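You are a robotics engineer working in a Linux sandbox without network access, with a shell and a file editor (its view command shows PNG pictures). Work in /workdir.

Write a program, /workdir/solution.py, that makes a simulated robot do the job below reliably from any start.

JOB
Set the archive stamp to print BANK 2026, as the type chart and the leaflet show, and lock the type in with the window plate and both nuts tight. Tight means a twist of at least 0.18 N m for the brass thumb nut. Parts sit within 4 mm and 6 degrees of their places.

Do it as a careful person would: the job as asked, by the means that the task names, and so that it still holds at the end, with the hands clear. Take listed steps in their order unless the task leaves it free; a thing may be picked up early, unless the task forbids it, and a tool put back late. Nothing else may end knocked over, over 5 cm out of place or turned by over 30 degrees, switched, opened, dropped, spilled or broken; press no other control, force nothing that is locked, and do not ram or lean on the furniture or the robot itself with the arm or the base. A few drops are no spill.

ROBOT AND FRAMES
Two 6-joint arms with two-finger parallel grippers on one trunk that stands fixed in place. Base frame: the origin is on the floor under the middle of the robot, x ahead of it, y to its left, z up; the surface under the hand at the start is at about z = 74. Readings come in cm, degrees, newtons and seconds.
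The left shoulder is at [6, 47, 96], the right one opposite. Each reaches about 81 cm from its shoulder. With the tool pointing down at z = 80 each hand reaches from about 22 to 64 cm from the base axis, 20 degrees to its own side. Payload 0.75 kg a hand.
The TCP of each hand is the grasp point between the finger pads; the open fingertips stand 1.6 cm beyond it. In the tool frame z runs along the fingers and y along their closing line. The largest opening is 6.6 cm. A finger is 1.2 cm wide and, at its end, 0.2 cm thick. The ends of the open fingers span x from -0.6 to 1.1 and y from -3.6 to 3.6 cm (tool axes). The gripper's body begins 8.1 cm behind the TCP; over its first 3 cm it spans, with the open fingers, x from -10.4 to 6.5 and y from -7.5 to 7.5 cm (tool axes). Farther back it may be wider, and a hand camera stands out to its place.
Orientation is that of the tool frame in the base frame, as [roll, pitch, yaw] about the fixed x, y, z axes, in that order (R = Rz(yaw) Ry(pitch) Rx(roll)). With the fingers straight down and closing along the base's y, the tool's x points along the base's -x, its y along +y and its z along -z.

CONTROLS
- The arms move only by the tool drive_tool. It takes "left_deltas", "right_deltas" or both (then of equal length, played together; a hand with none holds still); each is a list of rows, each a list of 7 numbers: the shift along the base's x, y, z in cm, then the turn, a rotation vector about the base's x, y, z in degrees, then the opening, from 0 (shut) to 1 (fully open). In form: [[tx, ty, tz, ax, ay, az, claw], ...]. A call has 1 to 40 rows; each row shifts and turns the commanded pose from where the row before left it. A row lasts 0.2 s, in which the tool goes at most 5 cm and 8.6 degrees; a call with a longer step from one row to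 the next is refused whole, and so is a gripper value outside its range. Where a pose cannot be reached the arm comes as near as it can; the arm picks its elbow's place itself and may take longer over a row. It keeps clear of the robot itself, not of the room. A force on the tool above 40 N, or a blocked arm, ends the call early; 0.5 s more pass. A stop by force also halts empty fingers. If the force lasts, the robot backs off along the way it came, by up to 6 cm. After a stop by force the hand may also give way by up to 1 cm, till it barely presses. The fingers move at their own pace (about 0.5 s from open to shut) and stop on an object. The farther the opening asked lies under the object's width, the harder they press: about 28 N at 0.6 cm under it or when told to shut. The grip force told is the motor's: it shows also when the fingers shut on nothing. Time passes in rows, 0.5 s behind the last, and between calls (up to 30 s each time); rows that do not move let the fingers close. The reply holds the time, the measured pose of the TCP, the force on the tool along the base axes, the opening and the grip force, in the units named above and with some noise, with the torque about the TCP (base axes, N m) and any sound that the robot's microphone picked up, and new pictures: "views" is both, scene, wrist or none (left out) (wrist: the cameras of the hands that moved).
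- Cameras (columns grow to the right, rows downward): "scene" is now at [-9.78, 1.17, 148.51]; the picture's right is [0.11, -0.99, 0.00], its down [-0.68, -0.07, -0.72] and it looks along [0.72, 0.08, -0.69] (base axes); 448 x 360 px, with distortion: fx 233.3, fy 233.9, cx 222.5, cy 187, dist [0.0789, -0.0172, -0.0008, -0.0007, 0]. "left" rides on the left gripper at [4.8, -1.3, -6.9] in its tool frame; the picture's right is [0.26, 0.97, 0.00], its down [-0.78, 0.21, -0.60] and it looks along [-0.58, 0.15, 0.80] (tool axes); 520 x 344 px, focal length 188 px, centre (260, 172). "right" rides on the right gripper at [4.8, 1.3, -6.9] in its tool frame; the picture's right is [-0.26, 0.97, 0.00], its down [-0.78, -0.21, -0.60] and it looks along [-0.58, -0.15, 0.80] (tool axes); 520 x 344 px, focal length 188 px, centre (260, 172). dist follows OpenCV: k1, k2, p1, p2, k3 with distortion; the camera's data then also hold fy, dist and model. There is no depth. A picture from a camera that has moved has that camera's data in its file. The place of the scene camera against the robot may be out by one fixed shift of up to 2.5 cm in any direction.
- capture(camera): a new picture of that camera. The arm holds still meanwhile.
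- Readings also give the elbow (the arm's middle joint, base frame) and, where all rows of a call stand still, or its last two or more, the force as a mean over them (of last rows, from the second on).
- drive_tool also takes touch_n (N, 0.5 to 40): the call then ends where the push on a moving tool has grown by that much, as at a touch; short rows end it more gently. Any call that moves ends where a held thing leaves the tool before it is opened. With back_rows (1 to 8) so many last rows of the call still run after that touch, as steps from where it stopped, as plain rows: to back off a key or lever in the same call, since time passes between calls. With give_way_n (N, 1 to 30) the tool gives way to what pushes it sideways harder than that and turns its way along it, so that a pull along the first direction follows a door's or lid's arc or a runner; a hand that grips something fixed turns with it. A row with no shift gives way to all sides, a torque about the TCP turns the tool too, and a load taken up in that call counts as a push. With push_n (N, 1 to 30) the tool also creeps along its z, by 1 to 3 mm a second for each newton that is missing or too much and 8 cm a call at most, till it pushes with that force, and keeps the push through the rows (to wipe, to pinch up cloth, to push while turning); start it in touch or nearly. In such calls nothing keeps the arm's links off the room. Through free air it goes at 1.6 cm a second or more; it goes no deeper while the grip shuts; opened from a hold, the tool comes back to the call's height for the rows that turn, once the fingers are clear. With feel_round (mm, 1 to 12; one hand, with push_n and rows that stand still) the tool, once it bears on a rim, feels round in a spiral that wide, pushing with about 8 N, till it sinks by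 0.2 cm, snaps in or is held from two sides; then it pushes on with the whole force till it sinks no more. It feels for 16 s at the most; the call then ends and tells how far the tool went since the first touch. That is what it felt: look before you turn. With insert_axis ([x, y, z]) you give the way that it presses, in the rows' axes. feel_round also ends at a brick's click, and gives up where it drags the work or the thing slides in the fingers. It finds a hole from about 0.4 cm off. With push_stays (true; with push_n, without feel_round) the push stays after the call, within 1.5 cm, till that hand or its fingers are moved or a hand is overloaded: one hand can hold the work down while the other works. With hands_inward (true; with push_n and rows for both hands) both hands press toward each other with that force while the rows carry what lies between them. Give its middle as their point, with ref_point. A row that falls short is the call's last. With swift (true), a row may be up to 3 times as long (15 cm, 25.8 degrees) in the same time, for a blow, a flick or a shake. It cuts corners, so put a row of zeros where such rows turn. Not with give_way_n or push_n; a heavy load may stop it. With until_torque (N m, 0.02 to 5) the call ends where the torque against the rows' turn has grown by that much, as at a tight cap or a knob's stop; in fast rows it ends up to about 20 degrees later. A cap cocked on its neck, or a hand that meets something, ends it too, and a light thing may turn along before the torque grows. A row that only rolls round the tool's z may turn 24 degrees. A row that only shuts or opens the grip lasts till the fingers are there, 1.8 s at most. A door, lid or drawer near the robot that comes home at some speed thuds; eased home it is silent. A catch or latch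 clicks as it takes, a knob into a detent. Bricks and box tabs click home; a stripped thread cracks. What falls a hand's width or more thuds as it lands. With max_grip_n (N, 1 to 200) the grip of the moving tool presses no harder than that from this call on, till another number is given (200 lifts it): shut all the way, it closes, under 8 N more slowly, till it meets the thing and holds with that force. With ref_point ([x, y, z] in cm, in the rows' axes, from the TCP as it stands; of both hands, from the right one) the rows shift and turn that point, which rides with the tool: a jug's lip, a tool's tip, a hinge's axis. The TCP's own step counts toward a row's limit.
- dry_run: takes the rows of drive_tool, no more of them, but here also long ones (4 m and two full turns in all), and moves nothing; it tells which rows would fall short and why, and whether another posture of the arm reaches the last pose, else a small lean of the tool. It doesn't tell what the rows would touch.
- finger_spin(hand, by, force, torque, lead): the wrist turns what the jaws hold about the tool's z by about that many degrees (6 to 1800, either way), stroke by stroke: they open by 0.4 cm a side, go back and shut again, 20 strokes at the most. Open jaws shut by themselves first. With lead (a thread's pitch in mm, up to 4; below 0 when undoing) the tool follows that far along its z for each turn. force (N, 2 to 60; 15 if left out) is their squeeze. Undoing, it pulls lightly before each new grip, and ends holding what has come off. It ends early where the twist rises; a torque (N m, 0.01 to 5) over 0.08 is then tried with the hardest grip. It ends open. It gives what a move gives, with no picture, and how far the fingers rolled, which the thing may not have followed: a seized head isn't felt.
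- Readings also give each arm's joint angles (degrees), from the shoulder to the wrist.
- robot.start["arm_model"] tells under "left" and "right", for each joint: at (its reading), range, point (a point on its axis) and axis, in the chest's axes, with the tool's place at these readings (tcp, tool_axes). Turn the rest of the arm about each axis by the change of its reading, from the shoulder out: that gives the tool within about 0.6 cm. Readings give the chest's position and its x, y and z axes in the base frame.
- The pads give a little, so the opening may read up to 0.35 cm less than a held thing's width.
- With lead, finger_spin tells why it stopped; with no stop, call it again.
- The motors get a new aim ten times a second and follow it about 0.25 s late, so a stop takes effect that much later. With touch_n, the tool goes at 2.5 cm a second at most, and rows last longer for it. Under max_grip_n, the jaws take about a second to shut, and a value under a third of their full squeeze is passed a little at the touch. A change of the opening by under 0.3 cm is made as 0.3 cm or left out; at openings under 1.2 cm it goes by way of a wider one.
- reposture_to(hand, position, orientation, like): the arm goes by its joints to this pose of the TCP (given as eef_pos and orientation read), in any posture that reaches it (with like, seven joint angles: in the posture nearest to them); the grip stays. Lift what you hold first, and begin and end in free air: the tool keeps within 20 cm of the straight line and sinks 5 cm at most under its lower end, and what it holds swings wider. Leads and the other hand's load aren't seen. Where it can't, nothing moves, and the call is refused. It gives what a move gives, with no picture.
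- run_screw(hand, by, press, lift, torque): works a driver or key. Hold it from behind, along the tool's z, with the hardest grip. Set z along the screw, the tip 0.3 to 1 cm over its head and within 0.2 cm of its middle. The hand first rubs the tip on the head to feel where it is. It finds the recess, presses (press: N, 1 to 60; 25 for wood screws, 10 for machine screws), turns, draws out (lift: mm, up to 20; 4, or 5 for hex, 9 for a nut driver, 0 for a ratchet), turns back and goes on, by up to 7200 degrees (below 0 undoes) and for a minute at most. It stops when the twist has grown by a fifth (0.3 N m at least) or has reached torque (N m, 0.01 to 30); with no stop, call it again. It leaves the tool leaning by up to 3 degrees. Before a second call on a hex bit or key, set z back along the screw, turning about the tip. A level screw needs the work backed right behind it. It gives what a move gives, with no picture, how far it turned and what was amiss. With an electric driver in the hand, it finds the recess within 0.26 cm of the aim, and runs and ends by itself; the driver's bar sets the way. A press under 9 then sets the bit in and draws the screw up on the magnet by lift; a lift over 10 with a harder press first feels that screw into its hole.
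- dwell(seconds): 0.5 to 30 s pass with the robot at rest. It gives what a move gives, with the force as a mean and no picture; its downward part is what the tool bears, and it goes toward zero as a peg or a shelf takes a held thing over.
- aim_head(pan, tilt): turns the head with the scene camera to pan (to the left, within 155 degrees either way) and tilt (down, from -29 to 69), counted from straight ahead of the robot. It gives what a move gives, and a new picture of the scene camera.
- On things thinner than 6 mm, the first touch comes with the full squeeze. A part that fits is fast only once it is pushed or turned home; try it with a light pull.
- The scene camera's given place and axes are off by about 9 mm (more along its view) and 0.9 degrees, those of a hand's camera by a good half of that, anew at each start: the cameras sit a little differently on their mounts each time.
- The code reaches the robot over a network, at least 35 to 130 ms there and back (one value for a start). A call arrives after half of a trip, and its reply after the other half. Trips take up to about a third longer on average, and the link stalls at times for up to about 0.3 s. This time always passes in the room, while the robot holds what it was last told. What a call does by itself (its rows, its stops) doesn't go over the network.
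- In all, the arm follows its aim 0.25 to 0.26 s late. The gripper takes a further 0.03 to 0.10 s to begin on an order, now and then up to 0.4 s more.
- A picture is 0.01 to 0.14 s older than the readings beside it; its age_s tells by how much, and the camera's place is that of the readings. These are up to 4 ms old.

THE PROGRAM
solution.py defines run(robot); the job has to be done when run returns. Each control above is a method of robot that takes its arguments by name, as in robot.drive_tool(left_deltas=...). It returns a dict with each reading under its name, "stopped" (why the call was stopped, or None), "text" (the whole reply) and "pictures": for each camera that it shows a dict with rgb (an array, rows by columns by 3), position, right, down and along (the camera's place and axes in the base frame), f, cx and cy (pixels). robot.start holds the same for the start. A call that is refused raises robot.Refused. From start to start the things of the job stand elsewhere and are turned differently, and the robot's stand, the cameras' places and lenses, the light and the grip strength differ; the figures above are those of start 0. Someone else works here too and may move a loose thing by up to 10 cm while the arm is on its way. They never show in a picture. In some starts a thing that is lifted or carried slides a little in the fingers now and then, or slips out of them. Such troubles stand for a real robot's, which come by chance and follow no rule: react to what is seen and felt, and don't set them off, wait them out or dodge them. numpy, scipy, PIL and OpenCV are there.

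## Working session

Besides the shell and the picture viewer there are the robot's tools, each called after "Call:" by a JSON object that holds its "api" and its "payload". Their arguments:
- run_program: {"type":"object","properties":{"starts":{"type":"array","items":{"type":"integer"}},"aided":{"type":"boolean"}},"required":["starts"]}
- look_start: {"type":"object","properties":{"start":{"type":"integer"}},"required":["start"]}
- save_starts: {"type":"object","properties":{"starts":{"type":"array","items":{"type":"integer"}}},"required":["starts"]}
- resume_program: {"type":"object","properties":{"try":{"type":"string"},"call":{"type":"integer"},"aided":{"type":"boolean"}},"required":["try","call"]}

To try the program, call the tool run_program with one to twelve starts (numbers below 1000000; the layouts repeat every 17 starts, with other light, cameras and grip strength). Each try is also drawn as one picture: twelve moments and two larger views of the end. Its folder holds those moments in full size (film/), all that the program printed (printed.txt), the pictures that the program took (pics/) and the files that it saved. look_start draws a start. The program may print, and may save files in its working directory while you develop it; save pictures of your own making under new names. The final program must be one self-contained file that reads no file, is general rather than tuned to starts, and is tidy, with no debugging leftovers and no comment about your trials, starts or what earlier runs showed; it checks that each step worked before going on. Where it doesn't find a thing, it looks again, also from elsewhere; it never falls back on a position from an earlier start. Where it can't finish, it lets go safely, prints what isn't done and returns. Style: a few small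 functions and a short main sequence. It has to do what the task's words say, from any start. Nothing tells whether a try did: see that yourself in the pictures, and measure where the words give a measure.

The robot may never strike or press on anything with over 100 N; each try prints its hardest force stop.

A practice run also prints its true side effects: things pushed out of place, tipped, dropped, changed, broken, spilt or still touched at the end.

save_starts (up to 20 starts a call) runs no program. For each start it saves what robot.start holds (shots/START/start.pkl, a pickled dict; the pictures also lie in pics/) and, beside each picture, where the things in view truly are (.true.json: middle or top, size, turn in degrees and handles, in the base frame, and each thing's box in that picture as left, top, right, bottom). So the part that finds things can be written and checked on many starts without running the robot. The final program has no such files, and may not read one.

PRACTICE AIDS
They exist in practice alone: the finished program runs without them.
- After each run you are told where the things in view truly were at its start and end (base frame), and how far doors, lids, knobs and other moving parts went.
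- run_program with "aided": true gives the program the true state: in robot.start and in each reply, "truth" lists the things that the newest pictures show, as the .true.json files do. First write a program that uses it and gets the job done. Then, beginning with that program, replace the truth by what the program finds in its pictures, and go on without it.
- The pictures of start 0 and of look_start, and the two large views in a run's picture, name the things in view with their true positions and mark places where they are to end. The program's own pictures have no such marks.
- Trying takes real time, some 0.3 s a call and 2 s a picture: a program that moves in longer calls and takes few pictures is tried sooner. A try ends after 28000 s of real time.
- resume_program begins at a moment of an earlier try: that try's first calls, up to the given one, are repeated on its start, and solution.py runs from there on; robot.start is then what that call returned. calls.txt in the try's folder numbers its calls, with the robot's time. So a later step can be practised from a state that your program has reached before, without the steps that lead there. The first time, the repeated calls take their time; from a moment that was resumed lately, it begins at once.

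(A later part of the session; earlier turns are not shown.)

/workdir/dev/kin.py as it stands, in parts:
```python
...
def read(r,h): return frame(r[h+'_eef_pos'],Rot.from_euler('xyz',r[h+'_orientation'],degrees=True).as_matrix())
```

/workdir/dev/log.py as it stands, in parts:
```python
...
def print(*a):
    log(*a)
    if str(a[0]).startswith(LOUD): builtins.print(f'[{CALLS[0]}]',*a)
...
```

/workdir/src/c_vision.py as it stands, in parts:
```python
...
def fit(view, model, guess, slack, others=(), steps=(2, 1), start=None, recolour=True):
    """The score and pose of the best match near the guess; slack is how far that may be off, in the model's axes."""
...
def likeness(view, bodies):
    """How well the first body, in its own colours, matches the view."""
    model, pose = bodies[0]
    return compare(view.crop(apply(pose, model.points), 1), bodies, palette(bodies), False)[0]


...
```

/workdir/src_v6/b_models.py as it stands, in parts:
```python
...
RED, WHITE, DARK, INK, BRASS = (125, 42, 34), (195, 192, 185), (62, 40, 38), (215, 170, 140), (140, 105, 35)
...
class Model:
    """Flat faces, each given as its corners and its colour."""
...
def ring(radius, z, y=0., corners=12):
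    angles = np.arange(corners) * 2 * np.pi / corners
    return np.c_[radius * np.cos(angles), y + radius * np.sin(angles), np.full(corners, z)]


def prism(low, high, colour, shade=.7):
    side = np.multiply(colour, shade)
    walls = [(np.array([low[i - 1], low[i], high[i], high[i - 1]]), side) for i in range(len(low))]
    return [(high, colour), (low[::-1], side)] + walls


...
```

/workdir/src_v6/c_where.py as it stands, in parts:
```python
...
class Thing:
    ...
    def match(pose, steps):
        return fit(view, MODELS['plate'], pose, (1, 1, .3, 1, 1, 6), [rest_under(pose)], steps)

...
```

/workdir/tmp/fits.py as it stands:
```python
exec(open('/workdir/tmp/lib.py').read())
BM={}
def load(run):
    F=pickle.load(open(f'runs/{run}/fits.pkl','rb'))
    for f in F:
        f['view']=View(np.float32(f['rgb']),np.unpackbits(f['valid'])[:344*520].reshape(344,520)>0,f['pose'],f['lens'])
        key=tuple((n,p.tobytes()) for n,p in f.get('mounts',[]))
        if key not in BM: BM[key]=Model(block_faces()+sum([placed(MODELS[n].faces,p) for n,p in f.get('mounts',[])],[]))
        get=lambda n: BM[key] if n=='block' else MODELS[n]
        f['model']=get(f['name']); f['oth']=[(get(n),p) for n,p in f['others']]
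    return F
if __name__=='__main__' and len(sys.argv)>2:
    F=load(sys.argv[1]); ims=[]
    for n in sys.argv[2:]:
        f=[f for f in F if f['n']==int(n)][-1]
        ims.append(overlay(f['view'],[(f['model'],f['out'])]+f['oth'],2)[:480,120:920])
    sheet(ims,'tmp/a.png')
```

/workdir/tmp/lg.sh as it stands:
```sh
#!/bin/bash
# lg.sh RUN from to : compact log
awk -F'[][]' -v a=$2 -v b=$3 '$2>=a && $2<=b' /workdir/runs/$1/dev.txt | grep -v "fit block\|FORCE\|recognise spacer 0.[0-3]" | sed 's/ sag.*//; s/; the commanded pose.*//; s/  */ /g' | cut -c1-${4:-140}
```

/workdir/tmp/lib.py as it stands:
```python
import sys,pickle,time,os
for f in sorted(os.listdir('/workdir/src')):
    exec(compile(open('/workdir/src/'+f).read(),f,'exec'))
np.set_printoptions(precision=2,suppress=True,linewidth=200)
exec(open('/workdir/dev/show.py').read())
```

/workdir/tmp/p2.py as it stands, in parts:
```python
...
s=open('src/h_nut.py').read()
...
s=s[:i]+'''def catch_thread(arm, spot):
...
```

View /workdir/tmp/a.png

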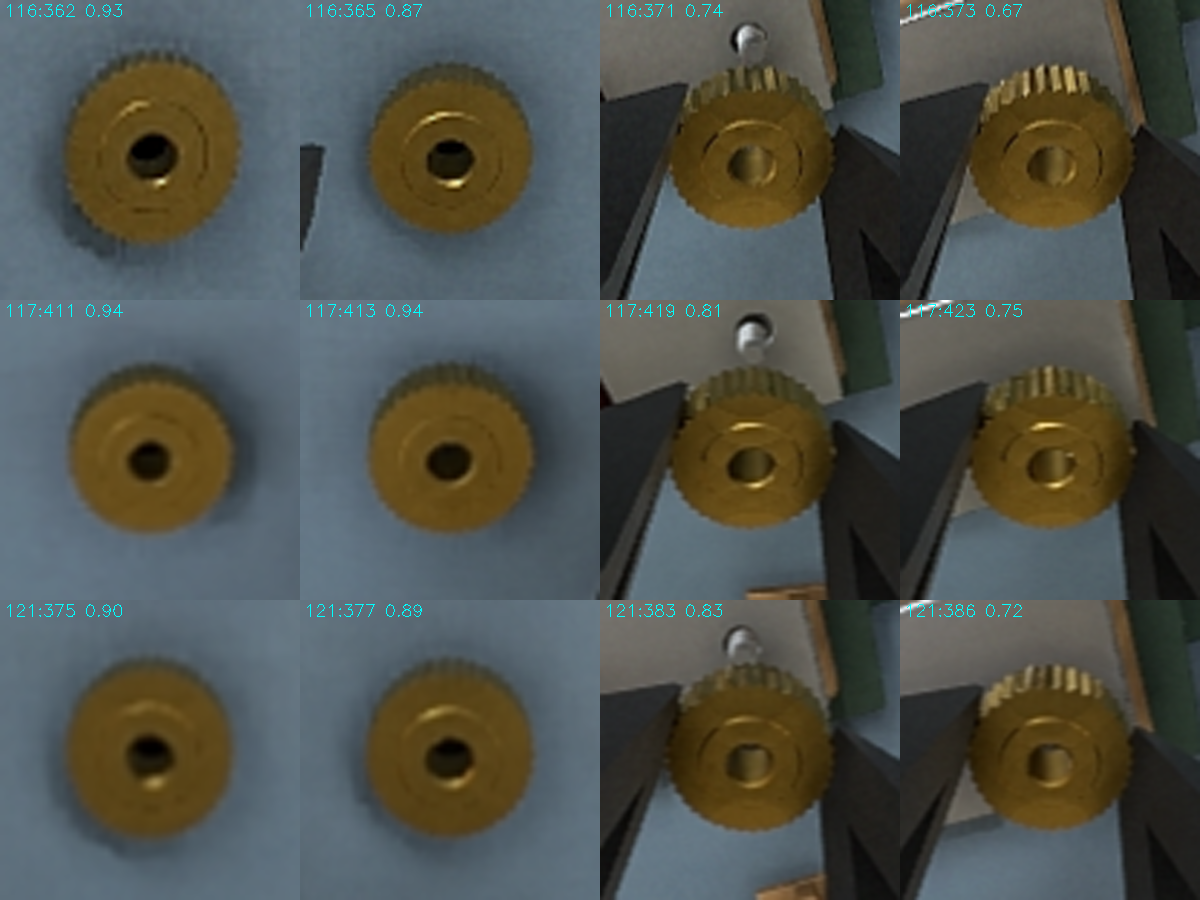

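```bash
cd /workdir && for f in $(grep -l "left the tool" runs/*/dev.txt); do awk -v f=$f '/fit [^b]/{last=$3} /STOPPED.*left the tool/{print substr(f,6,12),$1,last,$7,$8,$9}' $f; done; echo; grep -h "  thread" runs/06*/dev.txt runs/057*/dev.txt | sed 's/.*thread \[//; s/\]//' | awk '{print $3,$5}' | sort -n | awk '{printf "%s/%s ",$1,$2}'; echo; grep -h "thread" runs/057_start101/dev.txt | cut -c1-70
```

```text
015_start1/d [385]  row 6 (left
018_start1/d [413]  in row 8
035_start1/d [456] nut 15 (right hand):
037_start1/d [380] nut 12 (right hand):
039_start1/d [457]  3 (right hand):
041_start11/ [389] plate 16 (left hand):
041_start7/d [171] spacer 19 (left hand):
051_start4/d [428] nut 1 (right hand):
055_start4/d [519] nut 4 (right hand):
057_start101 [527] nut 4 (left hand):
057_start105 [674] nut 4 (right hand):
062_start106 [430] nut 8 (left hand):
062_start109 [449] nut 4 (right hand):
063_start118 [556] nut 4 (right hand):
063_start121 [462] plate 16 (left hand):
064_start116 [471] nut 13 (right hand):
064_start121 [585] nut 27 (right hand):

-0.85/0.42 -0.59/0.11 -0.54/0.36 -0.53/0.05 -0.53/0.66 -0.52/0.05 -0.51/0.35 -0.50/0.08 -0.50/0.22 -0.48/0.14 -0.48/0.24 -0.47/0.69 -0.45/0.01 -0.45/0.06 -0.45/0.25 -0.44/0.27 -0.44/0.27 -0.42/0.23 -0.42/0.25 -0.41/0.18 -0.41/0.19 -0.41/0.50 -0.41/0.79 -0.40/0.20 -0.40/0.27 -0.40/0.33 -0.40/0.35 -0.40/0.37 -0.40/0.42 -0.38/0.28 -0.38/0.29 -0.38/0.32 -0.37/0.10 -0.37/0.30 -0.35/-0.01 -0.32/0.26 -0.32/0.39 -0.31/0.38 -0.30/0.16 -0.30/0.20 -0.28/0.12 -0.28/0.35 -0.27/0.19 -0.27/0.26 -0.26/0.17 -0.26/0.21 -0.26/0.31 -0.25/1.28 -0.24/0.37 -0.21/0.22 -0.01/0.62 0.03/0.32 0.06/1.32 0.34/0.84 
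[416]   thread [0.13 -0.25 -0.40] rise 0.37 [0.02 -0.00 1.88] [0.09 -0
[596]   thread [-0.18 0.11 -0.25] rise 1.28 [0.11 0.00 1.99] [0.09 -0.
[623]   thread [0.01 0.13 -0.44] rise 0.27 [0.13 0.01 1.87] [0.11 -0.0
```

```bash
cd /workdir && tmp/lg.sh 064_start114 286 303 110 | grep -v " to \| fit \|error"; tmp/lg.sh 064_start114 345 440 110 | grep  "type\|above\|SET\|Troub"; ls runs/064_start116 runs/064_start116/film
```

```text
[288] type [0.40 1.00 1.10 10.00] [0.32 1.14 0.99]
[289] type [0.40 1.00 -0.25 10.00] [0.42 1.00 0.12]
[290] type [-0.80 1.00 -0.08 10.00] [-0.13 1.08 0.15]
[291] type [-0.60 1.00 -0.25 0.00] [-0.17 0.93 0.10]
[292] type [0.00 -0.80 -0.10 0.00] [-0.02 0.15 0.06]
[293] above 0.03
[295] grip 3.48 3.48
[297] SET 0 0.90 [-0.03 0.62 -0.24 0.12 1.92 -0.22]
[301] grip 0 2.08
[302] Trouble: 0 did not lie in its place.
[345] type [0.40 1.00 1.10 10.00] [0.39 1.02 1.00]
[346] type [0.40 1.00 -0.25 10.00] [0.50 0.97 0.55]
[347] type [-0.80 1.00 0.35 10.00] [-0.56 1.03 0.52]
[348] type [-0.60 1.00 -0.25 0.00] [-0.60 0.73 0.71]
[349] type [0.00 -0.80 -0.10 0.00] [0.02 -0.64 -0.07]
[350] above -0.09
[354] SET 2 0.99 [-0.02 -0.09 -0.31 2.32 1.60 0.29]
[381] type [0.40 -0.15 1.10 10.00] [0.33 0.03 1.04]
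[382] type [0.40 -0.15 -0.25 10.00] [0.71 -0.28 0.69]
[383] type [-0.80 -0.15 0.49 10.00] [-0.62 -0.15 0.69]
[384] type [-0.60 -0.15 -0.25 0.00] [-0.66 -0.45 0.86]
[385] type [0.00 -0.80 -0.10 0.00] [-0.13 -0.85 0.85]
[386] above 0.82
[386] Trouble: 6 does not go into the channel.
[393] type [0.40 -0.15 1.10 10.00] [0.34 -0.13 1.13]
[394] type [0.40 -0.15 -0.25 10.00] [0.52 -0.30 0.74]
[395] type [-0.80 -0.15 0.54 10.00] [-0.61 -0.14 0.72]
[396] type [-0.60 -0.15 -0.25 0.00] [-0.61 -0.48 0.92]
[397] type [0.00 -0.80 -0.10 0.00] [-0.01 -0.85 0.92]
[398] above 0.91
[398] Trouble: 6 does not go into the channel.
[419] type [0.40 -0.15 1.10 10.00] [0.43 -0.10 1.10]
[420] type [0.40 -0.15 -0.25 10.00] [0.62 -0.33 0.72]
[421] type [-0.80 -0.15 0.52 10.00] [-0.48 -0.39 0.80]
[422] type [-0.60 -0.15 -0.25 0.00] [-0.52 -0.69 0.94]
[423] type [0.00 -0.80 -0.10 0.00] [-0.08 -1.04 0.92]
[424] above 0.85
[424] Trouble: 6 does not go into the channel.
[431] type [0.40 -0.15 1.10 10.00] [0.34 0.06 1.09]
[432] type [0.40 -0.15 -0.25 10.00] [0.57 -0.08 0.60]
[433] type [-0.80 -0.15 0.40 10.00] [-0.24 -0.06 0.73]
[434] type [-0.60 -0.15 -0.25 0.00] [-0.22 -0.17 0.52]
[435] type [0.00 -0.80 -0.10 0.00] [-0.10 -0.33 0.49]
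[436] above 0.45
[440] SET 6 0.99 [0.00 0.06 0.20 -1.55 0.62 -0.37]
runs/064_start116:
calls.txt
dev.txt
film
film.png
fits.pkl
pics
printed.txt
solution.py
state_0.pkl
state_1.pkl
state_2.pkl
state_3.pkl
state_4.pkl
state_5.pkl
state_6.pkl
state_7.pkl
state_8.pkl
state_9.pkl
state_n.pkl
state_p.pkl
survey44.pkl
survey515.pkl
survey646.pkl
survey692.pkl
survey738.pkl
survey784.pkl
survey830.pkl
survey876.pkl

runs/064_start116/film:
00_0s.png
01_46s.png
02_90s.png
03_160s.png
04_232s.png
05_364s.png
06_504s.png
07_736s.png
08_860s.png
09_1074s.png
10_1259s.png
11_1522s.png
```

```bash
cd /workdir && cat > tmp/yb.py <<'EOF'
import re,glob,sys,numpy as np
for p in sorted(sum([glob.glob(f'runs/{a}_*/dev.txt') for a in sys.argv[1:]],[])):
    out=[]; last=None; bel=None
    for l in open(p):
        m=re.match(r'\[(\d+)\]\s+([lr]) to \[(.*?)\] off \[(.*?)\]',l)
        if m: last=np.array(m[4].split(),float)
        if ' above ' in l: bel=last[1]-.3; ab=float(l.split()[-1])
        m=re.match(r'\[(\d+)\] SET (\w+) (\S+) \[(.*?)\]',l)
        if m and bel is not None and m[2]!='plate':
            y=float(m[4].split()[1]); out.append('%s%+.1f/%+.1f'%(m[2][0],y,y-bel)); bel=None
    print(p[5:17],' '.join(out))
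EOF
python tmp/yb.py 062 063 064; grep -h "NUT" runs/06*/dev.txt | awk '{printf "%.2f ",$4}' | cut -c1-1200; echo; tmp/lg.sh 057_start101 616 640 100 | grep -v " to "
```

```text
062_start106 B-0.1/+0.3 A+0.1/+0.3 N-0.1/+0.4 K+0.4/+0.4 s+0.0/+0.4 2+0.1/+0.4 0+0.2/+0.4 2+0.6/+0.4 2-0.0/+0.5 6+0.2/+0.4
062_start107 B-0.0/+0.2 A+0.0/+0.2 N+0.1/+0.1 K-0.0/+0.0 s+0.0/+0.2 2+0.1/+0.1 0+0.2/+0.2 2-0.1/+0.3 6-0.0/+0.2
062_start108 B-0.1/+0.3 A+0.0/+0.3 N+0.1/+0.4 K+0.2/+0.4 s-0.0/+0.3 2+0.1/+0.3 0+0.3/+0.3 2+0.4/+0.3 6+0.1/+0.5
062_start109 B+0.2/+0.7 B-0.1/+0.1 A-0.1/+0.1 N-0.1/+0.0 K+0.1/+0.1 s+0.0/+0.1 2-0.0/+0.1 0-0.1/+0.2 2-0.1/+0.1 6-0.0/+0.2
062_start110 B-0.0/+0.2 A+0.3/+0.3 N+0.4/+0.4 K+0.4/+0.1 s-0.1/+0.4 2+0.3/+0.3 0-0.1/+0.3 2+0.2/+0.1 6+0.1/+0.4
062_start111 B-0.1/+0.1 A-0.1/+0.0 N+0.0/+0.1 K-0.0/-0.1 s+0.1/+0.2 2-0.1/+0.1 0-0.0/+0.1 2-0.1/+0.1 6-0.1/+0.1
062_start112 B-0.0/+0.3 A-0.1/+0.2 N+0.0/+0.3 K-0.0/+0.2 s+0.1/+0.4 2+0.5/+0.3 0+0.3/+0.4 2+0.2/-0.0 6+0.1/+0.4
062_start113 B+0.1/-0.1 A+0.1/+0.0 N+0.1/+0.0 K+0.1/+0.0 s+0.1/+0.1 2-0.1/-0.1 0-0.1/-0.1 2-0.1/-0.0 6-0.1/-0.1
063_start114 B+0.1/+0.4 A+0.2/+0.4 N-0.0/+0.0 K-0.1/+0.1 s+0.0/+0.6 2+0.4/+0.5 0+0.4/+0.5 2+0.3/+0.1 6+0.2/+0.5
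063_start115 B+0.1/+0.1 A+0.0/+0.1 N+0.1/+0.2 K+0.0/+0.1 s+0.1/+0.2 2-0.0/+0.1 0-0.1/+0.0 2-0.1/+0.0 6-0.0/+0.1
063_start116 B+0.1/+0.1 A+0.0/-0.1 N+0.1/+0.2 K+0.0/+0.1 s+0.1/+0.3 2+0.4/+0.3 0-0.1/+0.1 2-0.0/+0.1 6-0.1/+0.2
063_start117 B-0.1/+0.0 A+0.1/+0.1 N+0.1/+0.2 K+0.1/+0.2 s+0.1/+0.3 2+0.1/+0.0 0-0.1/-0.0 2+0.1/+0.0 6+0.1/+0.2
063_start118 B+0.1/+0.2 A+0.1/+0.2 N+0.0/+0.3 K+0.1/+0.3 s+0.1/+0.3 2-0.0/+0.2 0-0.1/+0.1 2-0.1/+0.2 6+0.0/+0.3
063_start119 B+0.0/+0.0 A+0.0/+0.0 N+0.0/+0.0 K+0.1/+0.0 s+0.0/+0.1 2-0.0/+0.0 0-0.1/-0.0 2-0.0/-0.0 6+0.1/+0.0
063_start120 B+0.1/+0.3 A+0.0/+0.3 N+0.0/+0.3 K+0.1/+0.3 s-0.0/+0.2 2-0.1/+0.2 0-0.1/+0.2 2-0.0/+0.2 6+0.1/+0.4
063_start121 B-0.0/-0.0 A+0.0/+0.0 N+0.1/-0.0 K+0.1/+0.0 s+0.1/-0.0 2-0.0/-0.0 0-0.0/-0.0 2-0.1/-0.0 6+0.1/+0.2
063_start122 B+0.1/+0.1 A+0.0/+0.1 N+0.1/+0.1 K+0.1/+0.1 s+0.1/+0.1 2+0.0/+0.0 0-0.0/+0.0 2-0.0/+0.1 6-0.1/+0.1
064_start114 B+0.0/+0.6 A+0.3/+0.4 N+0.1/+0.5 K+0.4/+0.6 s+0.1/+0.8 2+0.3/+0.5 0+0.6/+0.6 0+0.1/+0.5 2-0.1/+0.5 6+0.1/+0.4
064_start116 B+0.1/+0.2 A-0.0/+0.0 N+0.0/+0.3 K+0.0/+0.1 s+0.1/+0.3 2+0.0/+0.3 0-0.0/+0.2 2+0.5/+0.2 6-0.0/+0.2
064_start117 B-0.1/+0.0 A+0.1/+0.2 N+0.1/+0.1 K+0.1/+0.2 s-0.0/+0.1 2-0.0/+0.2 0-0.1/+0.1 2-0.1/+0.1 6+0.1/+0.3
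064_start121 B+0.0/+0.1 A+0.0/-0.0 N+0.0/-0.0 K+0.1/+0.0 s-0.0/+0.0 2-0.0/+0.0 0-0.1/-0.0 2-0.1/-0.0 6-0.1/-0.0
0.66 0.12 0.65 0.15 0.08 0.07 0.66 0.12 0.65 0.19 -0.03 0.03 0.52 0.05 0.65 0.06 0.09 0.12 0.65 0.08 0.72 0.11 -0.04 -0.00 0.66 0.21 0.71 0.07 0.02 0.08 0.63 0.06 0.56 0.13 -0.00 0.16 0.45 0.01 0.67 -0.08 0.06 0.00 0.06 0.43 -0.06 0.80 0.01 0.01 -0.01 0.68 0.12 0.65 0.08 0.01 0.13 0.70 0.19 0.66 0.09 -0.00 0.02 0.09 0.07 0.65 0.09 0.71 0.12 -0.03 0.04 0.08 0.05 0.53 0.04 0.52 0.51 0.04 -0.01 0.02 -0.02 -0.00 0.61 0.10 0.66 0.07 -0.01 -0.00 0.05 0.04 0.60 0.15 0.55 0.03 0.01 0.08 0.02 0.03 0.64 0.20 0.62 0.15 0.04 0.08 0.05 0.04 0.63 0.11 0.59 0.12 0.01 0.11 0.07 0.10 0.76 0.13 -0.01 0.61 0.12 0.55 0.11 -0.00 0.08 0.06 0.06 0.58 -0.00 0.57 0.05 0.04 0.02 0.04 0.01 

[616] error l [-0.11 -0.50 -0.15 1.07 1.82 0.01]
[616] fit nut 0.69 [0.00 0.00 0.00 -0.01 -0.88 0.03]
[621] roll 109.89383658343372 {'until_torque': 0.15} -> False 110.1 Tz -0.04 w 2.44 [44.59 20.58 80.
[623] thread [0.01 0.13 -0.44] rise 0.27 [0.13 0.01 1.87] [0.11 -0.00 1.87]
[625] roll 165 {'until_torque': 0.15} -> False 164.5 Tz 0.01 w 2.44 [44.76 20.50 80.50]
[627] grip 3.8 3.84
[628] roll -165 {} -> False -164.4 Tz 0.02 w 3.84 [44.87 20.44 80.65]
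[629] fit nut 0.10 [0.15 -0.08 0.00 -0.01 0.07 0.00]
[629] Trouble: the nut is not on its stud.
[630] grip 5.24 5.24
[632] grip 6.6 6.58
```

```bash
cd /workdir && cat > tmp/nf.py <<'EOF'
exec(open('tmp/fits.py').read().split('if __name__')[0])
import glob
def nut(boss):
    return Model(prism(ring(1.27,.15,0,24),ring(1.27,1.07,0,24),BRASS,.6)+prism(ring(.78,1.07,0,16),ring(.75,1.07+boss,0,16),BRASS,1.2)+[(ring(.35,1.072+boss),(35,30,15))])
M=[nut(b) for b in (.03,.2)]
FL={'064_start116':(520,523,529,531),'057_start101':(577,579,587,589,606,608,614,616)}
rows=[]
for run in sys.argv[1:]:
    F=load(run); out=[]
    for f in F:
        if f['name']!='nut' or f['slack'][2]<.05 or f['slack'][0]==.1: continue
        inhand=f['args'][0]==((4,2,1),)
        d=norm(f['pose'][:3,3]-f['out'][:3,3])
        R=[fit(f['view'],m,f['out'],(.2,.2,.2,.3,.3,.1),f['oth'],(1,)) for m in M]
        L=[likeness(f['view'],[(m,p),*f['oth']]) for m,(_,p) in zip(M,R)]
        rows.append((run,f['n'],inhand,d,R[1][0]-R[0][0],L[1]-L[0],f['n'] in FL.get(run,())))
pickle.dump(rows,open('tmp/nf_%s.pkl'%sys.argv[1],'wb'))
EOF
export OMP_NUM_THREADS=1; python tmp/nf.py 057_start101 $(ls runs | grep 062_) 064_start116 & python tmp/nf.py $(ls runs | grep 063_) 064_start114 064_start117 064_start121; wait; cat > tmp/y.py <<'EOF'
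import pickle,glob,numpy as np
np.set_printoptions(precision=3,suppress=True,linewidth=200)
R=sum([pickle.load(open(p,'rb')) for p in glob.glob('tmp/nf_*.pkl')],[])
for name,sel in (('hand',lambda r:r[2]),('low',lambda r:not r[2] and r[3]<14.5),('high',lambda r:not r[2] and r[3]>=14.5)):
    for k in (4,5):
        u=np.sort([r[k] for r in R if sel(r) and not r[6]]); f=np.sort([r[k] for r in R if sel(r) and r[6]])
        print(name,k,len(u),'upright',np.percentile(u,[0,10,50,90]),u[-4:],'flipped',f)
EOF
python tmp/y.py
```

```text
hand 4 52 upright [-0.287 -0.196 -0.041 -0.012] [-0.003 -0.003  0.003  0.026] flipped [0.023 0.029 0.032 0.044 0.052 0.061]
hand 5 52 upright [-0.282 -0.218 -0.086 -0.049] [-0.04  -0.04  -0.035 -0.015] flipped [0.028 0.029 0.032 0.038 0.043 0.053]
low 4 37 upright [-0.156 -0.121 -0.06  -0.035] [-0.035 -0.033 -0.033 -0.028] flipped [0.019 0.02  0.027]
low 5 37 upright [-0.172 -0.132 -0.068 -0.044] [-0.043 -0.043 -0.038 -0.03 ] flipped [0.016 0.017 0.024]
high 4 37 upright [-0.107 -0.077 -0.028 -0.019] [-0.019 -0.017 -0.016 -0.009] flipped [0.004 0.005 0.006]
high 5 37 upright [-0.134 -0.107 -0.029 -0.02 ] [-0.02  -0.018 -0.015 -0.009] flipped [0.004 0.005 0.006]bash: 15584 Killed                     python tmp/nf.py $(ls runs | grep 063_) 064_start114 064_start117 064_start121
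```

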